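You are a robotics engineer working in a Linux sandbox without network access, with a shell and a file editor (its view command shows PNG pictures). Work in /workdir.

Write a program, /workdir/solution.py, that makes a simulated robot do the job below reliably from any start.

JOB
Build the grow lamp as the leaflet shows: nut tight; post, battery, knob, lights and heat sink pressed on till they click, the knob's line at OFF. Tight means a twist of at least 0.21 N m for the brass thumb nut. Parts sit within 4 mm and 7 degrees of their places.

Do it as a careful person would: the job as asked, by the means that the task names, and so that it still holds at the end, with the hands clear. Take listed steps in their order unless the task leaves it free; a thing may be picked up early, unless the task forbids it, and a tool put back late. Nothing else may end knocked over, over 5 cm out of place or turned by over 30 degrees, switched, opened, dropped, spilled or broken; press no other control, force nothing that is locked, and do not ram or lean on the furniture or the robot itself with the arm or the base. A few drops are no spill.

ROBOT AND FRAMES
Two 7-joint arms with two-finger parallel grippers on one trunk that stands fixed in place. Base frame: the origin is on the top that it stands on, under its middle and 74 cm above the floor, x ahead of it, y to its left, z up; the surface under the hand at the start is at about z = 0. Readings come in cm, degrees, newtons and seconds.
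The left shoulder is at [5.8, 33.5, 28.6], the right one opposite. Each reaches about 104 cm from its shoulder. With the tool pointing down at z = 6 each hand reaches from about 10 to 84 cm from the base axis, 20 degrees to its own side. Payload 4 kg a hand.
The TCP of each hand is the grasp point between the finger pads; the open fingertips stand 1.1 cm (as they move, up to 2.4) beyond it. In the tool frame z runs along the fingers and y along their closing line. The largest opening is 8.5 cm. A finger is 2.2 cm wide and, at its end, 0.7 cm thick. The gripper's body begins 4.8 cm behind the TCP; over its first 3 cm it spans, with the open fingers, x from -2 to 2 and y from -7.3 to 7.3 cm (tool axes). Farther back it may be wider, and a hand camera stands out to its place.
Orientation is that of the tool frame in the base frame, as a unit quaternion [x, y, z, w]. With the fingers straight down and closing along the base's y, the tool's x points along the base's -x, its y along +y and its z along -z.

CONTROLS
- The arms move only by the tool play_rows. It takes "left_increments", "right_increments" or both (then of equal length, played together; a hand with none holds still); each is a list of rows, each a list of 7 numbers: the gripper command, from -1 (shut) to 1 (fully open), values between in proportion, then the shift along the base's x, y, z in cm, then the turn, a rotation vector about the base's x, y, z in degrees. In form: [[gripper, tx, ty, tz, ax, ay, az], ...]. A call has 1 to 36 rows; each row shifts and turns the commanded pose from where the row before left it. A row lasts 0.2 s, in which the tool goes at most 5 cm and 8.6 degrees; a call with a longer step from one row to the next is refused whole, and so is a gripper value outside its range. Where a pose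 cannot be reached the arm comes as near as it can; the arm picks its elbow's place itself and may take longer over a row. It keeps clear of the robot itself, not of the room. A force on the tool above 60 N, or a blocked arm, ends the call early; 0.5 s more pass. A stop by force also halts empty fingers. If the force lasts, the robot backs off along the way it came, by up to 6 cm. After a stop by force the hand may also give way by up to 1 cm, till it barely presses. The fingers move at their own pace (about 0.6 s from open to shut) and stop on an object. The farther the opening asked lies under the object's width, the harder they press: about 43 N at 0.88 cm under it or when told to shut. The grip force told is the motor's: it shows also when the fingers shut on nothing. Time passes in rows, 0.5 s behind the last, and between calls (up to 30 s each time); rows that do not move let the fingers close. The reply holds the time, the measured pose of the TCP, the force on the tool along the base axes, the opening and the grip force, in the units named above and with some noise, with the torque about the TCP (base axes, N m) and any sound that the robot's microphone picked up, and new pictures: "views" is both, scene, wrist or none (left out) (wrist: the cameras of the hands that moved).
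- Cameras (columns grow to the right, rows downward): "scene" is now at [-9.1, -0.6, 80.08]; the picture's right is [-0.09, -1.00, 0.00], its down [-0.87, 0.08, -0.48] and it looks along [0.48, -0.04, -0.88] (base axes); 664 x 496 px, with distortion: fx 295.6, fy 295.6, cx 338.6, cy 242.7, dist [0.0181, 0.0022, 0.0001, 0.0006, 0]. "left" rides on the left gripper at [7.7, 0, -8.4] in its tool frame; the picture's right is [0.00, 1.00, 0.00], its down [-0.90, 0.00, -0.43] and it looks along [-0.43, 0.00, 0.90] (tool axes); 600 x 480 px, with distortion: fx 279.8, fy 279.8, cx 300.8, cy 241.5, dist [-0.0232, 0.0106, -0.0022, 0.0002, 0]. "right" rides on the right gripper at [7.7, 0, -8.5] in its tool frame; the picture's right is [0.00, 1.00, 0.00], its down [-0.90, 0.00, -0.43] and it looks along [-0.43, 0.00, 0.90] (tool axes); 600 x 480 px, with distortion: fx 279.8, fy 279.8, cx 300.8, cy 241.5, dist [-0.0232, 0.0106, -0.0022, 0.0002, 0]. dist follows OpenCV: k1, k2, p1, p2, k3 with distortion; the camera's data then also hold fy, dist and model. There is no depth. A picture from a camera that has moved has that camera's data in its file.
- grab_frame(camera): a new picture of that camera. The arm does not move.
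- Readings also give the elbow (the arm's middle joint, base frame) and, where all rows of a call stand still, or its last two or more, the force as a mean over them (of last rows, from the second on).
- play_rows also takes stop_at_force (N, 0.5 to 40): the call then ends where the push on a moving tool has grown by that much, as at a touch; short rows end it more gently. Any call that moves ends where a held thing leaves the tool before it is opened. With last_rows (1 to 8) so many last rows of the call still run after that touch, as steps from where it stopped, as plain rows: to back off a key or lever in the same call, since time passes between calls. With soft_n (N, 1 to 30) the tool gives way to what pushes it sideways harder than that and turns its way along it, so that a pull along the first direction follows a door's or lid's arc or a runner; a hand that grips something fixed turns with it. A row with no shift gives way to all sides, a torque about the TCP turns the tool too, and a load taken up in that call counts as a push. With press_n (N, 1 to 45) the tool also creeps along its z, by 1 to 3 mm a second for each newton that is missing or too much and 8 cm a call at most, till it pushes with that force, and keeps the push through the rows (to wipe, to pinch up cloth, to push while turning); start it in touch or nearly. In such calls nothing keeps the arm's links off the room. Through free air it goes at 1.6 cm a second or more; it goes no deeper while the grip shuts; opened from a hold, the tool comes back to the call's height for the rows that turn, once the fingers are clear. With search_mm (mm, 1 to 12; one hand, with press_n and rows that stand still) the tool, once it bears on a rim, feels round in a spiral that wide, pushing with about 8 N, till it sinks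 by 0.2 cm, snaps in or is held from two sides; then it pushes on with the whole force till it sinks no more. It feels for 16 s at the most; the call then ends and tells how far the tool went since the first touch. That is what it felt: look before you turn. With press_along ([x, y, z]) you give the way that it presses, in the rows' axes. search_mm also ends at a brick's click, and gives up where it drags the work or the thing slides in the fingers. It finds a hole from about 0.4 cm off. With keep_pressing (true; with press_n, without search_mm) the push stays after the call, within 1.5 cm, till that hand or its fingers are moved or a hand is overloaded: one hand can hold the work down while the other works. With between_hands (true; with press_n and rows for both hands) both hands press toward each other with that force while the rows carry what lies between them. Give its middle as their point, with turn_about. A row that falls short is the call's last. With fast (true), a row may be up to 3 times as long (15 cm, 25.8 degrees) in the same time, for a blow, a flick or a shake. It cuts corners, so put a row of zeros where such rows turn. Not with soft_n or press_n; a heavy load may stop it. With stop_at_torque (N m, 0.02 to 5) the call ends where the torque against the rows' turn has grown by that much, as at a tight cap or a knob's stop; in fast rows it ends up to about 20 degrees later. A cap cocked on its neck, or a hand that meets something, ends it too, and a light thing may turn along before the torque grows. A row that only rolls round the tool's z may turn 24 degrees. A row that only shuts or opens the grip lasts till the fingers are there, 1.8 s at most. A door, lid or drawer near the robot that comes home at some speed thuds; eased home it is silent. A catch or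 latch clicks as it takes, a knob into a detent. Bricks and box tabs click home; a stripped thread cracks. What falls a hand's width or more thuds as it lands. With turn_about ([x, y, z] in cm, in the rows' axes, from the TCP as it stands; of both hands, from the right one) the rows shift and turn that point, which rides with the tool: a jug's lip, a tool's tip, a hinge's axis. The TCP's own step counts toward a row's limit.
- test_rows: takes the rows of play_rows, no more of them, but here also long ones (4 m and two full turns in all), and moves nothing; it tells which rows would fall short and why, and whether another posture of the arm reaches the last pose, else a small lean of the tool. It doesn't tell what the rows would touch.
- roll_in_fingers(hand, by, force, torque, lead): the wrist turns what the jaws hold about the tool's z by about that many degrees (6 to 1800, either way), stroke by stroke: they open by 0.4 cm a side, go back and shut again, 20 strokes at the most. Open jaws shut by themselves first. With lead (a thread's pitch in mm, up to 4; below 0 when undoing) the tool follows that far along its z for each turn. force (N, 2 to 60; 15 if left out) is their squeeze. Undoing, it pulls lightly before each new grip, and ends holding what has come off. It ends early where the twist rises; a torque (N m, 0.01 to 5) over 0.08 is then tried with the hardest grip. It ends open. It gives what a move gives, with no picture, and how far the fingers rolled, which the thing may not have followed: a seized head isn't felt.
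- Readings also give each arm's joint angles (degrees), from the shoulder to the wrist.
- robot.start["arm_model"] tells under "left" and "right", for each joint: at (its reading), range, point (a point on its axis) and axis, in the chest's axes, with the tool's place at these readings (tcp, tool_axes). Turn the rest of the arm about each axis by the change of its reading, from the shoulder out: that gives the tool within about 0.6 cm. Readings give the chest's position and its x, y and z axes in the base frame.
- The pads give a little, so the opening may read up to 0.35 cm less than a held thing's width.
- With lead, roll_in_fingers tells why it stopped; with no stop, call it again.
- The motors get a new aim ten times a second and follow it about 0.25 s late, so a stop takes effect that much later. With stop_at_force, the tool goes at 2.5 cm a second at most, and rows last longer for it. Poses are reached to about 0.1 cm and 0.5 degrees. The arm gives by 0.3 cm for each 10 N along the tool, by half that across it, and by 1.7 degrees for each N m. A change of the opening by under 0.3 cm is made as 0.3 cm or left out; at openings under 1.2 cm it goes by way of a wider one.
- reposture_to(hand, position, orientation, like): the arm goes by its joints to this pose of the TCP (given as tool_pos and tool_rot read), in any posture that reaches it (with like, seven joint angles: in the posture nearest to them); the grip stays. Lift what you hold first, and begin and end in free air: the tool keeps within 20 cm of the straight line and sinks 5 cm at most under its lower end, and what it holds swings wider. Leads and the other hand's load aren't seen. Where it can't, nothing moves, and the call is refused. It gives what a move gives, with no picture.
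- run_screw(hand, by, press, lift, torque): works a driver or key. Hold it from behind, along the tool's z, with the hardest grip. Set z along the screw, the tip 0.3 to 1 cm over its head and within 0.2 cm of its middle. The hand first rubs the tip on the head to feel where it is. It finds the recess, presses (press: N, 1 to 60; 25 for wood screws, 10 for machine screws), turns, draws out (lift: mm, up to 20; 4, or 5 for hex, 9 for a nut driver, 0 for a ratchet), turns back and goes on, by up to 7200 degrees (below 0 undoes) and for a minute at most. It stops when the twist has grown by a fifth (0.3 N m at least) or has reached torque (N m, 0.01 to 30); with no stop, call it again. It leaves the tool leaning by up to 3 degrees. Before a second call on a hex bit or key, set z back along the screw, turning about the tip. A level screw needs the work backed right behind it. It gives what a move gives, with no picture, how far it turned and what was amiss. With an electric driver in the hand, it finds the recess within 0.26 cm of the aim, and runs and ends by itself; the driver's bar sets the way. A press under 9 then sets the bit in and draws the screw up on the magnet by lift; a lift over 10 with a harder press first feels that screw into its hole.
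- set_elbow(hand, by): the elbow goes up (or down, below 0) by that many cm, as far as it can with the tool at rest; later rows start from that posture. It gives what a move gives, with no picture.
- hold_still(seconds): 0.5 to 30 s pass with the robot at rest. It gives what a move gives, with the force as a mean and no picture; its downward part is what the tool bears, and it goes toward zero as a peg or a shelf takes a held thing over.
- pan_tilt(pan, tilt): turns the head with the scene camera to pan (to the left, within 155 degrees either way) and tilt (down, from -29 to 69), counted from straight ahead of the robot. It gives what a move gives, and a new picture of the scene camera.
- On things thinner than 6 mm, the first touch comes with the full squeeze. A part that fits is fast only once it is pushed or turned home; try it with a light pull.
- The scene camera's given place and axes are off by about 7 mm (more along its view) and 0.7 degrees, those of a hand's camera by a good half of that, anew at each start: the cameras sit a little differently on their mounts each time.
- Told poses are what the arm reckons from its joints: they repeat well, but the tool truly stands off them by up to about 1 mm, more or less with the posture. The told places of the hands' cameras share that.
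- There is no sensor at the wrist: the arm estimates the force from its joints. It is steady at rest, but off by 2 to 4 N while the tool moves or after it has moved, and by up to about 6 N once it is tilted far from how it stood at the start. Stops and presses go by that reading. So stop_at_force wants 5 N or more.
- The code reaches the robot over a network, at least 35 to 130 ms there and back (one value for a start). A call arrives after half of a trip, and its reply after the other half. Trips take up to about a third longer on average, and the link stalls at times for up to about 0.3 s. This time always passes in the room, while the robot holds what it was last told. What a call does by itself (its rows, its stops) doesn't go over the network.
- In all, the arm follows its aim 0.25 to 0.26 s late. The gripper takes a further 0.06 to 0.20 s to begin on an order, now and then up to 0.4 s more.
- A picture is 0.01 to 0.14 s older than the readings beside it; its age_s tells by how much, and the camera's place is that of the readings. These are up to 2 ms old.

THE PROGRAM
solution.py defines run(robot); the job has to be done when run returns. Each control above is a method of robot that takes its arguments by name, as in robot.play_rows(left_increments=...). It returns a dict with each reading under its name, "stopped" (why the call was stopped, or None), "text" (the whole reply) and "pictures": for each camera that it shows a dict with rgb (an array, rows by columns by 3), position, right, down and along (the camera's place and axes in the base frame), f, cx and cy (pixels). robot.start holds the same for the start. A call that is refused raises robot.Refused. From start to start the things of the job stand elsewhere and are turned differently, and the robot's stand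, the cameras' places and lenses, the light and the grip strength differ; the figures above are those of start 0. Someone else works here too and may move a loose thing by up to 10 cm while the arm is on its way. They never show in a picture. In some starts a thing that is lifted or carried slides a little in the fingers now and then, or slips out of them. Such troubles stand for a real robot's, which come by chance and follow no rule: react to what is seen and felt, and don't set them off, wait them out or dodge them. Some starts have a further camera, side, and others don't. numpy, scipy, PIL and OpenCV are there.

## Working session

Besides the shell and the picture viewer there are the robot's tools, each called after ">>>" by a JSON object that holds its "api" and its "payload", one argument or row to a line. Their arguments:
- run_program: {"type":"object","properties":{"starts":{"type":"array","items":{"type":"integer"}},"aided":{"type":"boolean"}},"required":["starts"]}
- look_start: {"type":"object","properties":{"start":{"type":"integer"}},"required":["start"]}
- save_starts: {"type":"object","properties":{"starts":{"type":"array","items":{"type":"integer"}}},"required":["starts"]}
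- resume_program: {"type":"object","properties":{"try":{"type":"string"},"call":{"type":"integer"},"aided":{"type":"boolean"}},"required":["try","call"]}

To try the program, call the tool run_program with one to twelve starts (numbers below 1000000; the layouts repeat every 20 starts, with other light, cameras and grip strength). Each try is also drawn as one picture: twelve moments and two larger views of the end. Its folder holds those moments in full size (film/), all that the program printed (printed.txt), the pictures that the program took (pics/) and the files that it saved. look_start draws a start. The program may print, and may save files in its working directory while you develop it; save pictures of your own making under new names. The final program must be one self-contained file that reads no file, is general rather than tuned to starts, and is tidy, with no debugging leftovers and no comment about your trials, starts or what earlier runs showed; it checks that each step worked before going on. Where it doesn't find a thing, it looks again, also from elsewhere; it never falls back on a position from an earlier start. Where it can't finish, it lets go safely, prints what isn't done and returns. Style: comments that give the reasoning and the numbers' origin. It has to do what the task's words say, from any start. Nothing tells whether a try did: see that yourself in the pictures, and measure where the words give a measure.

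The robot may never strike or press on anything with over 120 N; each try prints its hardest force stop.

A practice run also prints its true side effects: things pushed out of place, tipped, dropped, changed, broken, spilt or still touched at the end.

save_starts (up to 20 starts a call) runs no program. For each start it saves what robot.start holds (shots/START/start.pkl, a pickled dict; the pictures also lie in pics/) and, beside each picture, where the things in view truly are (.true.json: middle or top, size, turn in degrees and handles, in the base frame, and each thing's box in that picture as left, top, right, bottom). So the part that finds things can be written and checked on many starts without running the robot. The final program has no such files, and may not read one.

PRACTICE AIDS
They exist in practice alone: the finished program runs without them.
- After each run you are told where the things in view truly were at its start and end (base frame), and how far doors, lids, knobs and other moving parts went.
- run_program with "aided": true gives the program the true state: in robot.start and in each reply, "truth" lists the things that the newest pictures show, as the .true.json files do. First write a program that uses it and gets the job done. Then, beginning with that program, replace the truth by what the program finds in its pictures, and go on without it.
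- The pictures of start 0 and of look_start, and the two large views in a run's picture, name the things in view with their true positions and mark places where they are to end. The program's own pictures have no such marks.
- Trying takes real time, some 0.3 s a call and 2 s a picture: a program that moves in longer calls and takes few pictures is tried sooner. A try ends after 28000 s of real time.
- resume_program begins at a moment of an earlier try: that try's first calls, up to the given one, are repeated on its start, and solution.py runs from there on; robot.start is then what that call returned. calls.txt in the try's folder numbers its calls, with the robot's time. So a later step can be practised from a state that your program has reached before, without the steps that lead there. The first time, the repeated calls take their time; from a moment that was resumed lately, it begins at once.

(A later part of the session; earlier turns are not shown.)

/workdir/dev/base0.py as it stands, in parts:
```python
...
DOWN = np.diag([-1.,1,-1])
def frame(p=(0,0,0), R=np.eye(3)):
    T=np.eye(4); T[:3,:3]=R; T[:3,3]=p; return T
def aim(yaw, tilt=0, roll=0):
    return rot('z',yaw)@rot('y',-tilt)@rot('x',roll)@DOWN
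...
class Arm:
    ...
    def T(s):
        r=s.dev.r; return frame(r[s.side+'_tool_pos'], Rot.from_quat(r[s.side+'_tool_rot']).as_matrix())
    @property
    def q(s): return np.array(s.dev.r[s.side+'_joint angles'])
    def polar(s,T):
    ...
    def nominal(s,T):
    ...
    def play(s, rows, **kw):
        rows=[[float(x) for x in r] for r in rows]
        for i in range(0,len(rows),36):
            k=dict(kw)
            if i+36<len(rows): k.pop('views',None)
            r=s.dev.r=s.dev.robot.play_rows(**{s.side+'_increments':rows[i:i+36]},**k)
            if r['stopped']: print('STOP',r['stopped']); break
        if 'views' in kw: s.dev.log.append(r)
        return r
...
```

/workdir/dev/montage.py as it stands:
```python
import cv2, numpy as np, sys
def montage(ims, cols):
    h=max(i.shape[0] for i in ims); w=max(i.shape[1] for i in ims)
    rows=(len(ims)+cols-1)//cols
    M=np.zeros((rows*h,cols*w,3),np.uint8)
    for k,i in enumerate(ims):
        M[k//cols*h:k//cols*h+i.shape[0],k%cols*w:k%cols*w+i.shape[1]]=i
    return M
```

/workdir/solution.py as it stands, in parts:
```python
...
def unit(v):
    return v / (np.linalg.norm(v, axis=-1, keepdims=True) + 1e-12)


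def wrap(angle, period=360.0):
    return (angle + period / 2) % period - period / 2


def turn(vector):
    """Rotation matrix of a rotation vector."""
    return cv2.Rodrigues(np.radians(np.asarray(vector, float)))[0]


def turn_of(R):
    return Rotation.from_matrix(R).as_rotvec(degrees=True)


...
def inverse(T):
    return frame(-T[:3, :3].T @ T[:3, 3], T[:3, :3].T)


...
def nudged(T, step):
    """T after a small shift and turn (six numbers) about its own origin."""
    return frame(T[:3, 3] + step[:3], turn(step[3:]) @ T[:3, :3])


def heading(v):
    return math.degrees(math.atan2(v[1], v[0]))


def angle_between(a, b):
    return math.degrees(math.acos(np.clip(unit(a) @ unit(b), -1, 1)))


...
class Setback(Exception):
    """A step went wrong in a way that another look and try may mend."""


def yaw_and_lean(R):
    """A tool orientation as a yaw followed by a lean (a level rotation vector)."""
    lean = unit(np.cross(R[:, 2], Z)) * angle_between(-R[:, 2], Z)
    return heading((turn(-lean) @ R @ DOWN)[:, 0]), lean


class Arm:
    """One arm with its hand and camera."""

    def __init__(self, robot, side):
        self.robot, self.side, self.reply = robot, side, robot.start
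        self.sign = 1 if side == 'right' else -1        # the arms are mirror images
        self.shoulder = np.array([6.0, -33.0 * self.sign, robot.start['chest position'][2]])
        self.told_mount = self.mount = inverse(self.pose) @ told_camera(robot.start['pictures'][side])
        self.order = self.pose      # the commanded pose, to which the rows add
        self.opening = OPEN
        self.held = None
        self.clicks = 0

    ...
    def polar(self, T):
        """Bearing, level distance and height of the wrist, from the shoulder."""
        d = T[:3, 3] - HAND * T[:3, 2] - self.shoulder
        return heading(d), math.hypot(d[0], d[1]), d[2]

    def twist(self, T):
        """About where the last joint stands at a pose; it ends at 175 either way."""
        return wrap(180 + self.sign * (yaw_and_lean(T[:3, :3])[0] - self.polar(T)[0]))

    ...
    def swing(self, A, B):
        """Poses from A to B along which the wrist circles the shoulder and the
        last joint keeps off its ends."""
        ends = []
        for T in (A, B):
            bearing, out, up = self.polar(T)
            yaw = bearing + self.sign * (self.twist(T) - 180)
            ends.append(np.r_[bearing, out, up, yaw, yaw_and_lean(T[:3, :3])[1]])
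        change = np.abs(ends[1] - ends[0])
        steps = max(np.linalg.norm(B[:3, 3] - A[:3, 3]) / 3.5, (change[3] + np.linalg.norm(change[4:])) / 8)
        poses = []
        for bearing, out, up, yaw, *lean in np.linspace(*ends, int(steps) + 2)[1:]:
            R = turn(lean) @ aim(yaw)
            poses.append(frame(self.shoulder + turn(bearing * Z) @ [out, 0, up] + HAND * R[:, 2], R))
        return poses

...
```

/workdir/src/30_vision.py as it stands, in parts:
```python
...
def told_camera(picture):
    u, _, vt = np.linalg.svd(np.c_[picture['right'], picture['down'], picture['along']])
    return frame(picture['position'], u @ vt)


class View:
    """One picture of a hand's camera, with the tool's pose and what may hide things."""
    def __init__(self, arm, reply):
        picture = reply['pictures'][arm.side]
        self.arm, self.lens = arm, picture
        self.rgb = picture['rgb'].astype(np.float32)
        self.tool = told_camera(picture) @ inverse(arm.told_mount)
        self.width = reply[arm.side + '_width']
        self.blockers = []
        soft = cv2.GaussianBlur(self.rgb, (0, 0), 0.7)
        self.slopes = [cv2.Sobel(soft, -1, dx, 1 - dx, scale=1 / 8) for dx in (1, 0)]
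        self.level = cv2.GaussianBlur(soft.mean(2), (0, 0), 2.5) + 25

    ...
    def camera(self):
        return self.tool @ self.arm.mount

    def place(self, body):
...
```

```bash
cd /workdir
python - <<'E'
s=open('/workdir/src/30_vision.py').read()
s=s.replace('''        self.tool = told_camera(picture) @ inverse(arm.told_mount)
''','''        self.told = told_camera(picture)
''').replace('''        return self.tool @ self.arm.mount
''','''        return self.told @ self.arm.correction

    @property
    def tool(self):
        return self.told @ inverse(self.arm.told_mount)
''')
open('/workdir/src/30_vision.py','w').write(s)
E
cat > src/50_arm.py <<'E'
# ---------------------------------------------------------------- the arms

UPPER_ARM, FOREARM, HAND = 42.1, 31.45, 30.95       # link lengths in arm_model
NEAREST, FARTHEST = 25.5, 72.0      # wrist from shoulder, a little inside the elbow's range
OPEN = 8.5


class Setback(Exception):
    """A step went wrong in a way that another look and try may mend."""


def yaw_and_lean(R):
    """A tool orientation as a yaw followed by a lean (a level rotation vector)."""
    lean = unit(np.cross(R[:, 2], Z)) * angle_between(-R[:, 2], Z)
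    return heading((turn(-lean) @ R @ DOWN)[:, 0]), lean


def offset(A, B):
    """The shift and turn (six numbers) that take pose A to pose B."""
    return np.r_[B[:3, 3] - A[:3, 3], turn_of(B[:3, :3] @ A[:3, :3].T)]


class Arm:
    """One arm with its hand and camera."""

    def __init__(self, robot, side):
        self.robot, self.side, self.reply = robot, side, robot.start
        self.sign = 1 if side == 'right' else -1        # the arms are mirror images
        self.shoulder = np.array([6.0, -33.0 * self.sign, robot.start['chest position'][2]])
        self.told_mount, self.mounts_read = np.eye(4), 0
        self.correction = np.eye(4)     # the true camera in the frame of the told one
        self.order = self.pose          # the commanded pose, to which the rows add
        self.opening = OPEN
        self.held = None
        self.clicks = 0

    @property
    def pose(self):
        R = Rotation.from_quat(self.reply[self.side + '_tool_rot']).as_matrix()
        return frame(self.reply[self.side + '_tool_pos'], R)

    @property
    def width(self):
        return self.reply[self.side + '_width']

    @property
    def joints(self):
        return np.array(self.reply[self.side + '_joint angles'])

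    @property
    def mount(self):
        return self.told_mount @ self.correction

    def polar(self, T):
        """Bearing, level distance and height of the wrist, from the shoulder."""
        d = T[:3, 3] - HAND * T[:3, 2] - self.shoulder
        return heading(d), math.hypot(d[0], d[1]), d[2]

    def twist(self, T):
        """About where the last joint stands at a pose; it ends at 175 either way."""
        return wrap(180 + self.sign * (yaw_and_lean(T[:3, :3])[0] - self.polar(T)[0]))

    def posture(self, T):
        """The joint angles of a pose with the elbow straight up."""
        bearing, out, up = self.polar(T)
        span = np.clip(math.hypot(out, up), 12, UPPER_ARM + FOREARM - 0.01)
        bend = math.acos((span ** 2 - UPPER_ARM ** 2 - FOREARM ** 2) / (2 * UPPER_ARM * FOREARM))
        dip = math.atan2(out, up) - math.asin(FOREARM * math.sin(bend) / span)
        M = (turn(bearing * Z) @ turn(math.degrees(dip + bend) * Y)).T @ T[:3, :3]
        roll = wrap(heading(M[:, 2]), 180)
        M = turn(-roll * Z) @ M
        return np.array([self.sign * bearing, math.degrees(dip), 0, math.degrees(bend), -self.sign * roll,
                         heading(M[[2, 0], 2]), wrap(180 - self.sign * heading(M[1, [1, 0]]))])

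    def reaches(self, T):
        """Whether the pose is well inside the joints' ranges."""
        _, out, up = self.polar(T)
        if not NEAREST <= math.hypot(out, up) <= FARTHEST or out < 12 or abs(self.twist(T)) > 150:
            return False
        return abs(self.posture(T)[5]) < 108

    def swing(self, A, B):
        """Poses from A to B along which the wrist circles the shoulder and the
        last joint keeps off its ends."""
        ends = []
        for T in (A, B):
            bearing, out, up = self.polar(T)
            yaw = bearing + self.sign * (self.twist(T) - 180)
            ends.append(np.r_[bearing, out, up, yaw, yaw_and_lean(T[:3, :3])[1]])
        change = np.abs(ends[1] - ends[0])
        steps = max(np.linalg.norm(B[:3, 3] - A[:3, 3]) / 3.5, (change[3] + np.linalg.norm(change[4:])) / 8)
        poses = []
        for bearing, out, up, yaw, *lean in np.linspace(*ends, int(steps) + 2)[1:]:
            R = turn(lean) @ aim(yaw)
            poses.append(frame(self.shoulder + turn(bearing * Z) @ [out, 0, up] + HAND * R[:, 2], R))
        return poses

    def rows(self, path, step=4.5):
        rows = []
        for A, B in zip([self.order] + path, path):
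            d = offset(A, B)
            n = int(max(np.linalg.norm(d[:3]) / step, np.linalg.norm(d[3:]) / 8.4)) + 1
            rows += [[self.opening / 4.25 - 1, *(d / n).tolist()]] * n
        return rows

    def take(self, reply):
        self.reply = reply
        self.clicks += any(line.startswith('heard') and 'snap' in line
                           for line in reply['text'].splitlines())
        return reply

    def play(self, rows, **options):
        return self.take(self.robot.play_rows(**{self.side + '_increments': rows}, **options))

    def move(self, path, step=4.5):
        rows = self.rows(path, step)
        for i in range(0, len(rows), 36):
            self.play(rows[i:i + 36])
        self.order = path[-1]

    def tidy(self):
        """Puts the elbow back up if it has wandered, before a joint runs out of range."""
        like = self.posture(self.order)
        if abs(self.joints[2]) > 30:
            self.take(self.robot.reposture_to(
                hand=self.side, position=self.order[:3, 3].tolist(), like=like.tolist(),
                orientation=Rotation.from_matrix(self.order[:3, :3]).as_quat().tolist()))

    def look(self):
        """A picture at rest.  The camera's place on the hand is averaged over all of
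        them, as each reading of the tool is off by some 0.3 mm."""
        self.play(self.rows([self.order]), views='wrist')
        view = View(self, self.reply)
        self.mounts_read += 1
        reading = inverse(self.pose) @ view.told
        self.told_mount = nudged(self.told_mount, offset(self.told_mount, reading) / self.mounts_read)
        return view
E
cat > dev/survey.py <<'E'
import pickle
SURVEY = ((32, 0, -135, 10), (32, 0, -45, 0), (32, 0, 45, 15), (32, 0, 135, 0), (31, 22, 0, 0), (28, 30, 90, 5), (31, 38, 0, 0))
def viewpoint(arm, target, twist, lean, height):
    yaw = heading(target - arm.shoulder) + arm.sign * (twist - 180)
    R = aim(yaw, lean)
    ray = R @ arm.told_mount[:3, :3] @ unit(np.array([0, -0.2, 1]))
    offset = R @ arm.told_mount[:3, 3]
    return frame(target + ray * (height + offset[2] - target[2]) / ray[2] - offset, R)
def run(robot):
    np.set_printoptions(precision=2,suppress=True,linewidth=200)
    arms=[Arm(robot,s) for s in ('right','left')]
    log=[robot.start]; f=open('log.txt','w')
    for a in arms: a.told_mount=inverse(a.pose)@told_camera(robot.start['pictures'][a.side])
    def go(a,T):
        p=a.swing(a.order,T)
        for i in range(0,len(p),16):
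            q=a.joints; t=a.reply['time_s']; a.tidy()
            if a.reply['time_s']!=t: print('  tidy',q,a.joints,round(a.reply['time_s']-t,1),offset(a.order,a.pose),file=f)
            a.move(p[i:i+16])
        e=offset(T,a.pose); print(a.side,T[:3,3],e,a.joints,a.posture(T).round(),file=f)
        if np.abs(e).max()>1: print('OFF',a.side,T[:3,3])
    park=lambda a: go(a,frame([38,-57*a.sign,27],aim(-150*a.sign)))
    park(arms[1])
    for a in arms:
        for x,dy,tw,lean in SURVEY:
            go(a,viewpoint(a,np.array([x,-4-a.sign*dy,0.]),tw,lean,24)); a.look(); log.append(a.reply)
        park(a)
    pickle.dump(log,open('log.pkl','wb'))
E
cat src/*.py dev/survey.py > solution.py
python - <<'E'
exec(open('/workdir/solution.py').read())
ns={}; exec(open('/workdir/dev/base0.py').read(),ns)
class Rb: start=pickle.load(open('/workdir/shots/0/start.pkl','rb'))
np.set_printoptions(precision=1,suppress=True)
for s in ('right','left'):
    a=Arm(Rb,s); b=ns['Arm'](None,s)
    for T in (frame([38,-57*a.sign,27],aim(-150*a.sign)),frame([30,3,7],aim(50,30)),frame([30,3,17],aim(150,-40))):
        print(a.posture(T),b.nominal(T)[0],round(a.twist(T)))
E
```

```text
[-36.9  14.7   0.   96.5  -0.   68.8  66.9] [-36.9  14.7   0.   96.5  -0.   68.8  66.9] 67
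[  59.8   31.1    0.   137.5  -15.2  -18.9 -174.1] [  59.8   31.1    0.   137.6  -15.2  -18.9 -174.1] 170
[  81.6   35.2    0.   100.    40.2   67.9 -134.9] [  81.6   35.2    0.   100.    40.2   67.9 -135. ] -112
[-36.9  14.7   0.   96.5   0.   68.8  66.9] [-36.9  14.7   0.   96.5   0.   68.8  66.9] 67
[ 71.4  40.8   0.  107.2  32.1  53.4  34.3] [ 71.4  40.8   0.  107.2  32.1  53.4  34.3] 59
[ 71.3  12.4   0.  144.9 -70.7 -26.7  34.6] [ 71.3  12.4   0.  144.9 -70.6 -26.8  34.5] -41
```

>>> {"api": "run_program", "payload": {
  "starts": [1,8,10,11,12,13,14,15,16,17,18,19],
  "aided": true
}}

```text
start 1: the program ran to its end; ended at 92 s after 42 calls; force stops 0; side effects: none; picture: runs/012_start1/film.png
truly, at the start (base frame, cm): lamp foot middle [29.8, 0.0, 2.3], turned -174.0 degrees; clay saucer middle [37.0, 31.5, 1.4], turned -90.0 degrees; white lamp head middle [37.5, -30.9, 1.4], turned -90.0 degrees; black spacer middle [22.0, 33.0, 0.8], turned -90.0 degrees; green battery middle [22.0, 20.0, 1.8], turned -90.0 degrees; timer knob middle [28.2, 32.5, 1.3], turned -90.0 degrees; square lamp post middle [32.0, 21.5, 8.7], turned -90.0 degrees; brass thumb nut middle [22.0, 27.0, 1.1], turned -90.0 degrees; black heat sink middle [28.5, -32.7, 1.6], turned 90.0 degrees; grow lamp leaflet middle [55.5, -2.0, 13.3], turned -90.0 degrees; yellow lamp tray middle [30.0, 27.0, 1.7], turned -90.0 degrees; grey lamp tray middle [30.0, -31.0, 0.7], turned -90.0 degrees; blue towel middle [21.9, 52.0, 2.0], its own corners [[20.0, 52.3, 0.1], [13.4, 47.8, 1.2], [30.0, 46.6, 1.5], [36.3, 48.4, 0.1]], 21% lying open
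truly, at the end (base frame, cm): lamp foot middle [29.8, 0.0, 2.3], turned -174.0 degrees; clay saucer middle [37.0, 31.5, 1.4], turned -90.0 degrees; white lamp head middle [37.5, -30.9, 1.4], turned -90.0 degrees; black spacer middle [22.0, 33.0, 0.8], turned -90.0 degrees; green battery middle [22.0, 20.0, 1.8], turned -90.0 degrees; timer knob middle [28.2, 32.5, 1.3], turned -90.0 degrees; square lamp post middle [32.0, 21.5, 8.7], turned -90.0 degrees; brass thumb nut middle [22.0, 27.0, 1.1], turned -90.0 degrees; blue plug-in light middle [21.5, -31.0, 1.5], turned -90.0 degrees; white plug-in light middle [19.6, -40.7, 1.5], turned -159.0 degrees; black heat sink middle [28.5, -32.7, 1.6], turned 90.0 degrees; tube plug middle [49.3, -62.0, 0.7], turned 90.0 degrees; tube plug middle [49.3, -63.9, 0.7], turned 90.0 degrees; tube plug middle [49.3, -65.8, 0.7], turned 90.0 degrees; blue towel middle [21.9, 52.0, 2.0], its own corners [[20.0, 52.3, 0.1], [13.4, 47.8, 1.2], [30.0, 46.6, 1.5], [36.3, 48.4, 0.1]], 21% lying open; tube plug middle [49.3, -67.7, 0.7], turned 90.0 degrees

start 8: the program ran to its end; ended at 105 s after 42 calls; force stops 0; side effects: none; picture: runs/012_start8/film.png
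truly, at the start (base frame, cm): lamp foot middle [37.8, 1.2, 2.3], turned -108.0 degrees; clay saucer middle [41.0, 37.9, 1.4], turned -89.0 degrees; white lamp head middle [42.5, -25.9, 1.4], turned -90.0 degrees; black spacer middle [26.0, 39.2, 0.8], turned -89.0 degrees; green battery middle [26.1, 26.2, 1.8], turned -89.0 degrees; timer knob middle [32.2, 38.8, 1.3], turned -89.0 degrees; square lamp post middle [36.1, 27.8, 8.7], turned -89.0 degrees; brass thumb nut middle [26.0, 33.2, 1.1], turned -89.0 degrees; red plug-in light middle [30.2, -16.4, 1.5], turned -28.0 degrees; blue plug-in light middle [26.5, -26.0, 1.5], turned -90.0 degrees; white plug-in light middle [31.5, -35.9, 1.5], turned 106.0 degrees; black heat sink middle [34.2, -26.0, 1.6], turned -90.0 degrees; grow lamp leaflet middle [61.0, 2.2, 13.3], turned -90.0 degrees; yellow lamp tray middle [34.0, 33.3, 1.7], turned -89.0 degrees; grey lamp tray middle [35.0, -26.0, 0.7], turned -90.0 degrees; blue towel middle [26.9, 57.0, 2.0], its own corners [[25.0, 57.3, 0.1], [18.5, 52.8, 1.2], [35.0, 51.6, 1.5], [41.3, 53.4, 0.1]], 21% lying open
truly, at the end (base frame, cm): lamp foot middle [37.8, 1.2, 2.3], turned -108.0 degrees; clay saucer middle [41.0, 37.9, 1.4], turned -89.0 degrees; white lamp head middle [42.5, -25.9, 1.4], turned -90.0 degrees; black spacer middle [26.0, 39.2, 0.8], turned -89.0 degrees; green battery middle [26.1, 26.2, 1.8], turned -89.0 degrees; timer knob middle [32.2, 38.8, 1.3], turned -89.0 degrees; square lamp post middle [36.1, 27.8, 8.7], turned -89.0 degrees; brass thumb nut middle [26.0, 33.2, 1.1], turned -89.0 degrees; red plug-in light middle [30.2, -16.4, 1.5], turned -28.0 degrees; blue plug-in light middle [26.5, -26.0, 1.5], turned -90.0 degrees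; white plug-in light middle [31.5, -35.9, 1.5], turned 106.0 degrees; black heat sink middle [34.2, -26.0, 1.6], turned -90.0 degrees; blue towel middle [26.9, 57.0, 2.0], its own corners [[25.0, 57.3, 0.1], [18.5, 52.8, 1.2], [35.0, 51.6, 1.5], [41.3, 53.4, 0.1]], 21% lying open; drip tube middle [26.5, -57.0, 0.2]; drip tube middle [26.5, -58.9, 0.2]; drip tube middle [26.5, -60.8, 0.2]

start 10: the program ran to its end; ended at 95 s after 43 calls; force stops 0; side effects: none; picture: runs/012_start10/film.png
truly, at the start (base frame, cm): lamp foot middle [33.8, -12.4, 2.3], turned -27.0 degrees; clay saucer middle [42.0, 21.5, 1.4], turned -90.0 degrees; white lamp head middle [42.2, -42.8, 1.4], turned -90.0 degrees; black spacer middle [27.0, 23.0, 0.8], turned -90.0 degrees; green battery middle [27.0, 10.0, 1.8], turned -90.0 degrees; timer knob middle [33.2, 22.5, 1.3], turned -90.0 degrees; square lamp post middle [37.0, 11.5, 8.7], turned -90.0 degrees; brass thumb nut middle [27.0, 17.0, 1.1], turned -90.0 degrees; red plug-in light middle [27.9, -39.8, 1.5], turned 31.0 degrees; blue plug-in light middle [28.3, -45.7, 1.5], turned -65.0 degrees; white plug-in light middle [25.3, -53.6, 1.5], turned -107.0 degrees; black heat sink middle [33.9, -42.8, 1.6], turned -90.0 degrees; yellow lamp tray middle [35.0, 17.0, 1.7], turned -90.0 degrees; grow lamp leaflet middle [60.5, -12.0, 13.3], turned -90.0 degrees; grey lamp tray middle [34.7, -42.8, 0.7], turned -90.0 degrees; blue towel middle [26.9, 42.0, 2.0], its own corners [[25.0, 42.3, 0.1], [18.5, 37.8, 1.2], [35.0, 36.6, 1.5], [41.3, 38.4, 0.1]], 21% lying open
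truly, at the end (base frame, cm): lamp foot middle [33.8, -12.4, 2.3], turned -27.0 degrees; clay saucer middle [42.0, 21.5, 1.4], turned -90.0 degrees; white lamp head middle [42.2, -42.8, 1.4], turned -90.0 degrees; black spacer middle [27.0, 23.0, 0.8], turned -90.0 degrees; green battery middle [27.0, 10.0, 1.8], turned -90.0 degrees; timer knob middle [33.2, 22.5, 1.3], turned -90.0 degrees; square lamp post middle [37.0, 11.5, 8.7], turned -90.0 degrees; brass thumb nut middle [27.0, 17.0, 1.1], turned -90.0 degrees; red plug-in light middle [27.9, -39.8, 1.5], turned 31.0 degrees; blue plug-in light middle [28.3, -45.7, 1.5], turned -65.0 degrees; white plug-in light middle [25.3, -53.6, 1.5], turned -107.0 degrees; black heat sink middle [33.9, -42.8, 1.6], turned -90.0 degrees; grey lamp tray middle [34.7, -42.8, 0.7], turned -90.0 degrees; blue towel middle [26.9, 42.0, 2.0], its own corners [[25.0, 42.3, 0.1], [18.5, 37.8, 1.2], [35.0, 36.6, 1.5], [41.3, 38.4, 0.1]], 21% lying open; drip tube middle [26.5, -72.0, 0.2]; drip tube middle [26.5, -73.9, 0.2]

start 11: the program ran to its end; ended at 93 s after 43 calls; force stops 0; side effects: none; picture: runs/012_start11/film.png
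truly, at the start (base frame, cm): lamp foot middle [25.4, -5.6, 2.3], turned -162.0 degrees; clay saucer middle [35.4, 31.4, 1.4], turned -87.0 degrees; white lamp head middle [37.5, -30.9, 1.4], turned -90.0 degrees; black spacer middle [20.4, 32.2, 0.8], turned -87.0 degrees; green battery middle [21.0, 19.2, 1.8], turned -87.0 degrees; timer knob middle [26.6, 32.0, 1.3], turned -87.0 degrees; square lamp post middle [30.9, 21.2, 8.7], turned -87.0 degrees; brass thumb nut middle [20.7, 26.2, 1.1], turned -87.0 degrees; red plug-in light middle [21.5, -24.5, 1.5], turned -90.0 degrees; blue plug-in light middle [23.2, -32.9, 1.5], turned 18.0 degrees; white plug-in light middle [23.8, -48.5, 1.1], turned 124.0 degrees; black heat sink middle [29.6, -32.4, 1.6], turned 81.0 degrees; grow lamp leaflet middle [55.5, -2.0, 13.3], turned -90.0 degrees; yellow lamp tray middle [28.7, 26.6, 1.7], turned -87.0 degrees; grey lamp tray middle [30.0, -31.0, 0.7], turned -90.0 degrees
truly, at the end (base frame, cm): lamp foot middle [25.4, -5.6, 2.3], turned -162.0 degrees; clay saucer middle [35.4, 31.4, 1.4], turned -87.0 degrees; white lamp head middle [37.5, -30.9, 1.4], turned -90.0 degrees; black spacer middle [20.4, 32.2, 0.8], turned -87.0 degrees; green battery middle [21.0, 19.2, 1.8], turned -87.0 degrees; timer knob middle [26.6, 32.0, 1.3], turned -87.0 degrees; square lamp post middle [30.9, 21.2, 8.7], turned -87.0 degrees; brass thumb nut middle [20.7, 26.2, 1.1], turned -87.0 degrees; red plug-in light middle [21.5, -24.5, 1.5], turned -90.0 degrees; blue plug-in light middle [23.2, -32.9, 1.5], turned 18.0 degrees; white plug-in light middle [23.8, -48.5, 1.1], turned 124.0 degrees; black heat sink middle [29.6, -32.4, 1.6], turned 81.0 degrees; tube plug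 middle [49.3, -62.0, 0.7], turned 90.0 degrees; tube plug middle [49.3, -63.9, 0.7], turned 90.0 degrees; tube plug middle [49.3, -65.8, 0.7], turned 90.0 degrees; blue towel middle [21.9, 52.0, 2.0], its own corners [[20.0, 52.3, 0.1], [13.4, 47.8, 1.2], [30.0, 46.6, 1.5], [36.3, 48.4, 0.1]], 21% lying open

start 12: the program ran to its end; ended at 96 s after 43 calls; force stops 0; side effects: none; picture: runs/012_start12/film.png
truly, at the start (base frame, cm): lamp foot middle [37.1, 2.0, 2.3], turned -76.0 degrees; clay saucer middle [42.0, 36.5, 1.4], turned -90.0 degrees; white lamp head middle [42.5, -25.9, 1.4], turned -90.0 degrees; black spacer middle [27.0, 38.0, 0.8], turned -90.0 degrees; green battery middle [27.0, 25.0, 1.8], turned -90.0 degrees; timer knob middle [33.2, 37.5, 1.3], turned -90.0 degrees; square lamp post middle [37.0, 26.5, 8.7], turned -90.0 degrees; brass thumb nut middle [27.0, 32.0, 1.1], turned -90.0 degrees; red plug-in light middle [26.5, -19.5, 1.5], turned -90.0 degrees; blue plug-in light middle [26.5, -26.0, 1.5], turned -90.0 degrees; white plug-in light middle [27.6, -43.6, 1.1], turned -18.0 degrees; black heat sink middle [34.7, -28.4, 1.6], turned 104.0 degrees; grow lamp leaflet middle [60.5, 3.0, 13.3], turned -90.0 degrees; grey lamp tray middle [35.0, -26.0, 0.7], turned -90.0 degrees; yellow lamp tray middle [35.0, 32.0, 1.7], turned -90.0 degrees; blue towel middle [26.9, 57.0, 2.0], its own corners [[25.0, 57.3, 0.1], [18.5, 52.8, 1.2], [35.0, 51.6, 1.5], [41.3, 53.4, 0.1]], 21% lying open
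truly, at the end (base frame, cm): lamp foot middle [37.1, 2.0, 2.3], turned -76.0 degrees; clay saucer middle [42.0, 36.5, 1.4], turned -90.0 degrees; white lamp head middle [42.5, -25.9, 1.4], turned -90.0 degrees; black spacer middle [27.0, 38.0, 0.8], turned -90.0 degrees; green battery middle [27.0, 25.0, 1.8], turned -90.0 degrees; timer knob middle [33.2, 37.5, 1.3], turned -90.0 degrees; square lamp post middle [37.0, 26.5, 8.7], turned -90.0 degrees; brass thumb nut middle [27.0, 32.0, 1.1], turned -90.0 degrees; red plug-in light middle [26.5, -19.5, 1.5], turned -90.0 degrees; blue plug-in light middle [26.5, -26.0, 1.5], turned -90.0 degrees; white plug-in light middle [27.6, -43.6, 1.1], turned -18.0 degrees; black heat sink middle [34.7, -28.4, 1.6], turned 104.0 degrees; blue towel middle [26.9, 57.0, 2.0], its own corners [[25.0, 57.3, 0.1], [18.5, 52.8, 1.2], [35.0, 51.6, 1.5], [41.3, 53.4, 0.1]], 21% lying open; drip tube middle [26.5, -57.0, 0.2]; drip tube middle [26.5, -58.9, 0.2]; drip tube middle [26.5, -60.8, 0.2]

start 13: the program ran to its end; ended at 92 s after 43 calls; force stops 0; side effects: none; picture: runs/012_start13/film.png
truly, at the start (base frame, cm): lamp foot middle [30.1, -8.1, 2.3], turned 169.0 degrees; clay saucer middle [37.0, 26.5, 1.4], turned -90.0 degrees; white lamp head middle [37.5, -35.9, 1.4], turned -90.0 degrees; black spacer middle [22.0, 28.0, 0.8], turned -90.0 degrees; green battery middle [22.0, 15.0, 1.8], turned -90.0 degrees; timer knob middle [28.2, 27.5, 1.3], turned -90.0 degrees; square lamp post middle [32.0, 16.5, 8.7], turned -90.0 degrees; brass thumb nut middle [22.0, 22.0, 1.1], turned -90.0 degrees; red plug-in light middle [21.5, -29.5, 1.5], turned -90.0 degrees; blue plug-in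 light middle [21.5, -36.0, 1.5], turned -90.0 degrees; black heat sink middle [29.2, -36.0, 1.6], turned -90.0 degrees; grow lamp leaflet middle [56.1, -12.6, 13.3], turned -90.0 degrees; yellow lamp tray middle [30.0, 22.0, 1.7], turned -90.0 degrees; grey lamp tray middle [30.0, -36.0, 0.7], turned -90.0 degrees
truly, at the end (base frame, cm): lamp foot middle [30.1, -8.1, 2.3], turned 169.0 degrees; clay saucer middle [37.0, 26.5, 1.4], turned -90.0 degrees; white lamp head middle [37.5, -35.9, 1.4], turned -90.0 degrees; black spacer middle [22.0, 28.0, 0.8], turned -90.0 degrees; green battery middle [22.0, 15.0, 1.8], turned -90.0 degrees; timer knob middle [28.2, 27.5, 1.3], turned -90.0 degrees; square lamp post middle [32.0, 16.5, 8.7], turned -90.0 degrees; brass thumb nut middle [22.0, 22.0, 1.1], turned -90.0 degrees; red plug-in light middle [21.5, -29.5, 1.5], turned -90.0 degrees; blue plug-in light middle [21.5, -36.0, 1.5], turned -90.0 degrees; white plug-in light middle [19.0, -45.8, 1.5], turned -95.0 degrees; black heat sink middle [29.2, -36.0, 1.6], turned -90.0 degrees; tube plug middle [49.3, -67.0, 0.7], turned 90.0 degrees; tube plug middle [49.3, -68.9, 0.7], turned 90.0 degrees; blue towel middle [21.9, 47.0, 2.0], its own corners [[20.0, 47.3, 0.1], [13.5, 42.8, 1.2], [30.0, 41.6, 1.5], [36.3, 43.4, 0.1]], 21% lying open; tube plug middle [49.3, -70.8, 0.7], turned 90.0 degrees

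start 14: the program ran to its end; ended at 90 s after 40 calls; force stops 0; side effects: none; picture: runs/012_start14/film.png
truly, at the start (base frame, cm): lamp foot middle [25.7, -9.2, 2.3], turned -16.0 degrees; clay saucer middle [35.9, 27.8, 1.4], turned -86.0 degrees; white lamp head middle [37.5, -35.9, 1.4], turned -90.0 degrees; black spacer middle [20.9, 28.4, 0.8], turned -86.0 degrees; green battery middle [21.7, 15.4, 1.8], turned -86.0 degrees; timer knob middle [27.1, 28.3, 1.3], turned -86.0 degrees; square lamp post middle [31.6, 17.5, 8.7], turned -86.0 degrees; brass thumb nut middle [21.3, 22.4, 1.1], turned -86.0 degrees; red plug-in light middle [24.4, -26.6, 1.5], turned 73.0 degrees; blue plug-in light middle [21.5, -36.0, 1.5], turned -90.0 degrees; white plug-in light middle [29.5, -53.8, 1.1], turned -18.0 degrees; black heat sink middle [29.0, -40.2, 1.6], turned 114.0 degrees; grow lamp leaflet middle [56.0, -6.9, 13.3], turned -90.0 degrees; grey lamp tray middle [30.0, -36.0, 0.7], turned -90.0 degrees; yellow lamp tray middle [29.2, 22.9, 1.7], turned -86.0 degrees
truly, at the end (base frame, cm): lamp foot middle [25.7, -9.2, 2.3], turned -16.0 degrees; clay saucer middle [35.9, 27.8, 1.4], turned -86.0 degrees; white lamp head middle [37.5, -35.9, 1.4], turned -90.0 degrees; black spacer middle [20.9, 28.4, 0.8], turned -86.0 degrees; green battery middle [21.7, 15.4, 1.8], turned -86.0 degrees; timer knob middle [27.1, 28.3, 1.3], turned -86.0 degrees; square lamp post middle [31.6, 17.5, 8.7], turned -86.0 degrees; brass thumb nut middle [21.3, 22.4, 1.1], turned -86.0 degrees; red plug-in light middle [24.4, -26.6, 1.5], turned 73.0 degrees; blue plug-in light middle [21.5, -36.0, 1.5], turned -90.0 degrees; white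 plug-in light middle [29.5, -53.8, 1.1], turned -18.0 degrees; black heat sink middle [29.0, -40.2, 1.6], turned 114.0 degrees; tube plug middle [49.3, -67.0, 0.7], turned 90.0 degrees; tube plug middle [49.3, -68.9, 0.7], turned 90.0 degrees; blue towel middle [21.9, 47.0, 2.0], its own corners [[20.0, 47.3, 0.1], [13.5, 42.8, 1.2], [30.0, 41.6, 1.5], [36.3, 43.4, 0.1]], 21% lying open; tube plug middle [49.3, -70.8, 0.7], turned 90.0 degrees

start 15: the program ran to its end; ended at 93 s after 42 calls; force stops 0; side effects: none; picture: runs/012_start15/film.png
truly, at the start (base frame, cm): lamp foot middle [31.6, -12.9, 2.3], turned -137.0 degrees; clay saucer middle [40.4, 23.2, 1.4], turned -88.0 degrees; white lamp head middle [42.2, -40.9, 1.4], turned -89.0 degrees; black spacer middle [25.4, 24.1, 0.8], turned -88.0 degrees; green battery middle [25.9, 11.1, 1.8], turned -88.0 degrees; timer knob middle [31.6, 23.9, 1.3], turned -88.0 degrees; square lamp post middle [35.9, 13.0, 8.7], turned -88.0 degrees; brass thumb nut middle [25.6, 18.1, 1.1], turned -88.0 degrees; red plug-in light middle [28.6, -30.9, 1.5], turned 45.0 degrees; blue plug-in light middle [28.7, -41.8, 1.5], turned 12.0 degrees; white plug-in light middle [28.2, -51.7, 1.7], turned -160.0 degrees; black heat sink middle [33.9, -41.1, 1.6], turned -89.0 degrees; grow lamp leaflet middle [60.5, -12.0, 13.3], turned -90.0 degrees; yellow lamp tray middle [33.6, 18.5, 1.7], turned -88.0 degrees; grey lamp tray middle [34.7, -41.1, 0.7], turned -89.0 degrees
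truly, at the end (base frame, cm): lamp foot middle [31.6, -12.9, 2.3], turned -137.0 degrees; clay saucer middle [40.4, 23.2, 1.4], turned -88.0 degrees; white lamp head middle [42.2, -40.9, 1.4], turned -89.0 degrees; black spacer middle [25.4, 24.1, 0.8], turned -88.0 degrees; green battery middle [25.9, 11.1, 1.8], turned -88.0 degrees; timer knob middle [31.6, 23.9, 1.3], turned -88.0 degrees; square lamp post middle [35.9, 13.0, 8.7], turned -88.0 degrees; brass thumb nut middle [25.6, 18.1, 1.1], turned -88.0 degrees; red plug-in light middle [28.6, -30.9, 1.5], turned 45.0 degrees; blue plug-in light middle [28.7, -41.8, 1.5], turned 12.0 degrees; white plug-in light middle [28.2, -51.7, 1.7], turned -160.0 degrees; black heat sink middle [33.9, -41.1, 1.6], turned -89.0 degrees; grey lamp tray middle [34.7, -41.1, 0.7], turned -89.0 degrees; blue towel middle [26.9, 42.0, 2.0], its own corners [[25.0, 42.3, 0.1], [18.5, 37.8, 1.2], [35.0, 36.6, 1.5], [41.3, 38.4, 0.1]], 21% lying open; drip tube middle [26.5, -72.0, 0.2]; drip tube middle [26.5, -73.9, 0.2]

start 16: the program ran to its end; ended at 96 s after 43 calls; force stops 0; side effects: none; picture: runs/012_start16/film.png
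truly, at the start (base frame, cm): lamp foot middle [28.1, -10.5, 2.3], turned -21.0 degrees; clay saucer middle [37.0, 26.5, 1.4], turned -90.0 degrees; white lamp head middle [37.5, -35.9, 1.4], turned -90.0 degrees; black spacer middle [22.0, 28.0, 0.8], turned -90.0 degrees; green battery middle [22.0, 15.0, 1.8], turned -90.0 degrees; timer knob middle [28.2, 27.5, 1.3], turned -90.0 degrees; square lamp post middle [32.0, 16.5, 8.7], turned -90.0 degrees; brass thumb nut middle [22.0, 22.0, 1.1], turned -90.0 degrees; red plug-in light middle [21.5, -29.5, 1.5], turned -90.0 degrees; blue plug-in light middle [21.5, -36.0, 1.5], turned -90.0 degrees; white plug-in light middle [23.9, -43.6, 1.5], turned -95.0 degrees; black heat sink middle [29.2, -36.0, 1.6], turned -90.0 degrees; grow lamp leaflet middle [55.5, -7.0, 13.3], turned -90.0 degrees; grey lamp tray middle [30.0, -36.0, 0.7], turned -90.0 degrees; yellow lamp tray middle [30.0, 22.0, 1.7], turned -90.0 degrees
truly, at the end (base frame, cm): lamp foot middle [28.1, -10.5, 2.3], turned -21.0 degrees; clay saucer middle [37.0, 26.5, 1.4], turned -90.0 degrees; white lamp head middle [37.5, -35.9, 1.4], turned -90.0 degrees; black spacer middle [22.0, 28.0, 0.8], turned -90.0 degrees; green battery middle [22.0, 15.0, 1.8], turned -90.0 degrees; timer knob middle [28.2, 27.5, 1.3], turned -90.0 degrees; square lamp post middle [32.0, 16.5, 8.7], turned -90.0 degrees; brass thumb nut middle [22.0, 22.0, 1.1], turned -90.0 degrees; red plug-in light middle [21.5, -29.5, 1.5], turned -90.0 degrees; blue plug-in light middle [21.5, -36.0, 1.5], turned -90.0 degrees; white plug-in light middle [23.9, -43.6, 1.5], turned -95.0 degrees; black heat sink middle [29.2, -36.0, 1.6], turned -90.0 degrees; tube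 plug middle [49.3, -67.0, 0.7], turned 90.0 degrees; tube plug middle [49.3, -68.9, 0.7], turned 90.0 degrees; blue towel middle [21.9, 47.0, 2.0], its own corners [[20.0, 47.3, 0.1], [13.5, 42.8, 1.2], [30.0, 41.6, 1.5], [36.3, 43.4, 0.1]], 21% lying open; tube plug middle [49.3, -70.8, 0.7], turned 90.0 degrees

start 17: the program ran to its end; ended at 94 s after 43 calls; force stops 0; side effects: none; picture: runs/012_start17/film.png
truly, at the start (base frame, cm): lamp foot middle [31.3, 3.5, 2.3], turned -179.0 degrees; clay saucer middle [41.4, 35.6, 1.4], turned -92.0 degrees; white lamp head middle [42.5, -25.9, 1.4], turned -90.0 degrees; black spacer middle [26.5, 37.7, 0.8], turned -92.0 degrees; green battery middle [26.0, 24.7, 1.8], turned -92.0 degrees; timer knob middle [32.7, 36.9, 1.3], turned -92.0 degrees; square lamp post middle [36.1, 25.8, 8.7], turned -92.0 degrees; brass thumb nut middle [26.3, 31.7, 1.1], turned -92.0 degrees; red plug-in light middle [26.4, -15.7, 1.5], turned 29.0 degrees; blue plug-in light middle [26.5, -26.0, 1.5], turned -90.0 degrees; white plug-in light middle [23.1, -42.0, 1.1], turned 32.0 degrees; black heat sink middle [34.2, -26.0, 1.6], turned -90.0 degrees; grow lamp leaflet middle [61.1, 4.4, 13.3], turned -91.0 degrees; yellow lamp tray middle [34.3, 31.4, 1.7], turned -92.0 degrees; blue towel middle [26.9, 57.0, 2.0], its own corners [[25.0, 57.3, 0.1], [18.5, 52.8, 1.2], [35.0, 51.6, 1.5], [41.3, 53.4, 0.1]], 21% lying open; grey lamp tray middle [35.0, -26.0, 0.7], turned -90.0 degrees
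truly, at the end (base frame, cm): lamp foot middle [31.3, 3.5, 2.3], turned -179.0 degrees; clay saucer middle [41.4, 35.6, 1.4], turned -92.0 degrees; white lamp head middle [42.5, -25.9, 1.4], turned -90.0 degrees; black spacer middle [26.5, 37.7, 0.8], turned -92.0 degrees; green battery middle [26.0, 24.7, 1.8], turned -92.0 degrees; timer knob middle [32.7, 36.9, 1.3], turned -92.0 degrees; square lamp post middle [36.1, 25.8, 8.7], turned -92.0 degrees; brass thumb nut middle [26.3, 31.7, 1.1], turned -92.0 degrees; red plug-in light middle [26.4, -15.7, 1.5], turned 29.0 degrees; blue plug-in light middle [26.5, -26.0, 1.5], turned -90.0 degrees; white plug-in light middle [23.1, -42.0, 1.1], turned 32.0 degrees; black heat sink middle [34.2, -26.0, 1.6], turned -90.0 degrees; blue towel middle [26.9, 57.0, 2.0], its own corners [[25.0, 57.3, 0.1], [18.5, 52.8, 1.2], [35.0, 51.6, 1.5], [41.3, 53.4, 0.1]], 21% lying open; drip tube middle [26.5, -57.0, 0.2]; drip tube middle [26.5, -58.9, 0.2]; drip tube middle [26.5, -60.8, 0.2]

start 18: the program ran to its end; ended at 98 s after 44 calls; force stops 0; side effects: none; picture: runs/012_start18/film.png
truly, at the start (base frame, cm): lamp foot middle [27.0, -1.7, 2.3], turned -179.0 degrees; clay saucer middle [35.6, 32.9, 1.4], turned -90.0 degrees; white lamp head middle [36.7, -29.6, 1.4], turned -88.0 degrees; black spacer middle [20.6, 34.5, 0.8], turned -90.0 degrees; green battery middle [20.5, 21.5, 1.8], turned -90.0 degrees; timer knob middle [26.8, 33.9, 1.3], turned -90.0 degrees; square lamp post middle [30.5, 22.9, 8.7], turned -90.0 degrees; brass thumb nut middle [20.6, 28.5, 1.1], turned -90.0 degrees; red plug-in light middle [25.5, -20.6, 1.5], turned -59.0 degrees; blue plug-in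 light middle [22.8, -31.5, 1.5], turned -171.0 degrees; white plug-in light middle [18.0, -41.6, 1.5], turned 150.0 degrees; black heat sink middle [28.4, -30.0, 1.6], turned -88.0 degrees; grow lamp leaflet middle [55.5, -2.0, 13.3], turned -90.0 degrees; yellow lamp tray middle [28.6, 28.4, 1.7], turned -90.0 degrees; grey lamp tray middle [29.2, -30.0, 0.7], turned -88.0 degrees
truly, at the end (base frame, cm): lamp foot middle [27.0, -1.7, 2.3], turned -179.0 degrees; clay saucer middle [35.6, 32.9, 1.4], turned -90.0 degrees; white lamp head middle [36.7, -29.6, 1.4], turned -88.0 degrees; black spacer middle [20.6, 34.5, 0.8], turned -90.0 degrees; green battery middle [20.5, 21.5, 1.8], turned -90.0 degrees; timer knob middle [26.8, 33.9, 1.3], turned -90.0 degrees; square lamp post middle [30.5, 22.9, 8.7], turned -90.0 degrees; brass thumb nut middle [20.6, 28.5, 1.1], turned -90.0 degrees; red plug-in light middle [25.5, -20.6, 1.5], turned -59.0 degrees; blue plug-in light middle [22.8, -31.5, 1.5], turned -171.0 degrees; white plug-in light middle [18.0, -41.6, 1.5], turned 150.0 degrees; black heat sink middle [28.4, -30.0, 1.6], turned -88.0 degrees; tube plug middle [49.3, -62.0, 0.7], turned 90.0 degrees; tube plug middle [49.3, -63.9, 0.7], turned 90.0 degrees; tube plug middle [49.3, -65.8, 0.7], turned 90.0 degrees; blue towel middle [21.9, 52.0, 2.0], its own corners [[20.0, 52.3, 0.1], [13.5, 47.8, 1.2], [30.0, 46.6, 1.5], [36.3, 48.4, 0.1]], 21% lying open

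start 19: the program ran to its end; ended at 97 s after 44 calls; force stops 0; side effects: none; picture: runs/012_start19/film.png
truly, at the start (base frame, cm): lamp foot middle [26.7, -1.3, 2.3], turned -152.0 degrees; clay saucer middle [36.1, 32.0, 1.4], turned -87.0 degrees; white lamp head middle [37.5, -30.9, 1.4], turned -90.0 degrees; black spacer middle [21.1, 32.7, 0.8], turned -87.0 degrees; green battery middle [21.7, 19.7, 1.8], turned -87.0 degrees; timer knob middle [27.3, 32.5, 1.3], turned -87.0 degrees; square lamp post middle [31.6, 21.7, 8.7], turned -87.0 degrees; brass thumb nut middle [21.4, 26.7, 1.1], turned -87.0 degrees; red plug-in light middle [25.8, -16.0, 1.1], turned -16.0 degrees; blue plug-in light middle [21.5, -31.0, 1.5], turned -90.0 degrees; white plug-in light middle [23.7, -41.1, 1.5], turned -171.0 degrees; black heat sink middle [29.2, -31.0, 1.6], turned -90.0 degrees; grow lamp leaflet middle [55.5, -2.0, 13.3], turned -90.0 degrees; yellow lamp tray middle [29.4, 27.1, 1.7], turned -87.0 degrees; grey lamp tray middle [30.0, -31.0, 0.7], turned -90.0 degrees; blue towel middle [21.9, 52.0, 2.0], its own corners [[20.0, 52.3, 0.1], [13.4, 47.8, 1.2], [30.0, 46.6, 1.5], [36.3, 48.4, 0.1]], 21% lying open
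truly, at the end (base frame, cm): lamp foot middle [26.7, -1.3, 2.3], turned -152.0 degrees; clay saucer middle [36.1, 32.0, 1.4], turned -87.0 degrees; white lamp head middle [37.5, -30.9, 1.4], turned -90.0 degrees; black spacer middle [21.1, 32.7, 0.8], turned -87.0 degrees; green battery middle [21.7, 19.7, 1.8], turned -87.0 degrees; timer knob middle [27.3, 32.5, 1.3], turned -87.0 degrees; square lamp post middle [31.6, 21.7, 8.7], turned -87.0 degrees; brass thumb nut middle [21.4, 26.7, 1.1], turned -87.0 degrees; red plug-in light middle [25.8, -16.0, 1.1], turned -16.0 degrees; blue plug-in light middle [21.5, -31.0, 1.5], turned -90.0 degrees; white plug-in light middle [23.7, -41.1, 1.5], turned -171.0 degrees; black heat sink middle [29.2, -31.0, 1.6], turned -90.0 degrees; tube plug middle [49.3, -62.0, 0.7], turned 90.0 degrees; tube plug middle [49.3, -63.9, 0.7], turned 90.0 degrees; tube plug middle [49.3, -65.8, 0.7], turned 90.0 degrees; blue towel middle [21.9, 52.0, 2.0], its own corners [[20.0, 52.3, 0.1], [13.4, 47.8, 1.2], [30.0, 46.6, 1.5], [36.3, 48.4, 0.1]], 21% lying open
```

```bash
cd /workdir; grep tidy runs/012_start8/log.txt | cut -c1-190 | head -12; python - <<'E'
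import cv2,sys,pickle
sys.path.insert(0,'dev')
from montage import montage
L=pickle.load(open('runs/012_start15/log.pkl','rb'))
ims=[cv2.resize(list(r['pictures'].values())[0]['rgb'][:,:,::-1],None,fx=.8,fy=.8,interpolation=cv2.INTER_AREA) for r in L[1:]]
cv2.imwrite('view/a.png',montage([ims[i] for i in (0,2,4,5,6,8,11,12)],4))
E
```

```text
  tidy [119.2 -42.3  77.5 100.1  41.2  90.7 134.6] [  13.2    8.1   17.5   99.2   -2.5   72.6 -175. ] 16.3 [-0.05 -0.04  0.01  0.12 -0.11 -0.34]
  tidy [ 68.4   9.1  39.2 111.5 -16.4  58.4 -85.7] [ 35.3   8.3   0.7 110.6  -9.3  56.7 -93.7] 2.6 [-0.02 -0.06 -0.06 -0.07 -0.07  0.06]
  tidy [  5.3  25.8 -61.2 101.3  24.3  67.5 109.5] [ 49.8  14.6   1.8 102.6  -0.7  62.9 135.6] 3.6 [-0.   -0.02 -0.03  0.11  0.23  0.31]
  tidy [ 47.5  -8.5  32.2 126.8  10.5  62.5  66.5] [ 14.7  -6.3   3.5 126.1   6.   61.7  73.1] 2.4 [-0.01 -0.04 -0.   -0.11  0.13 -0.16]
  tidy [ 48.2  44.  -38.1  63.7  30.4  94.4  17.1] [65.  39.  -1.5 64.7  9.3 89.  32.3] 2.4 [-0.02  0.01  0.01 -0.08 -0.08 -0.01]
```

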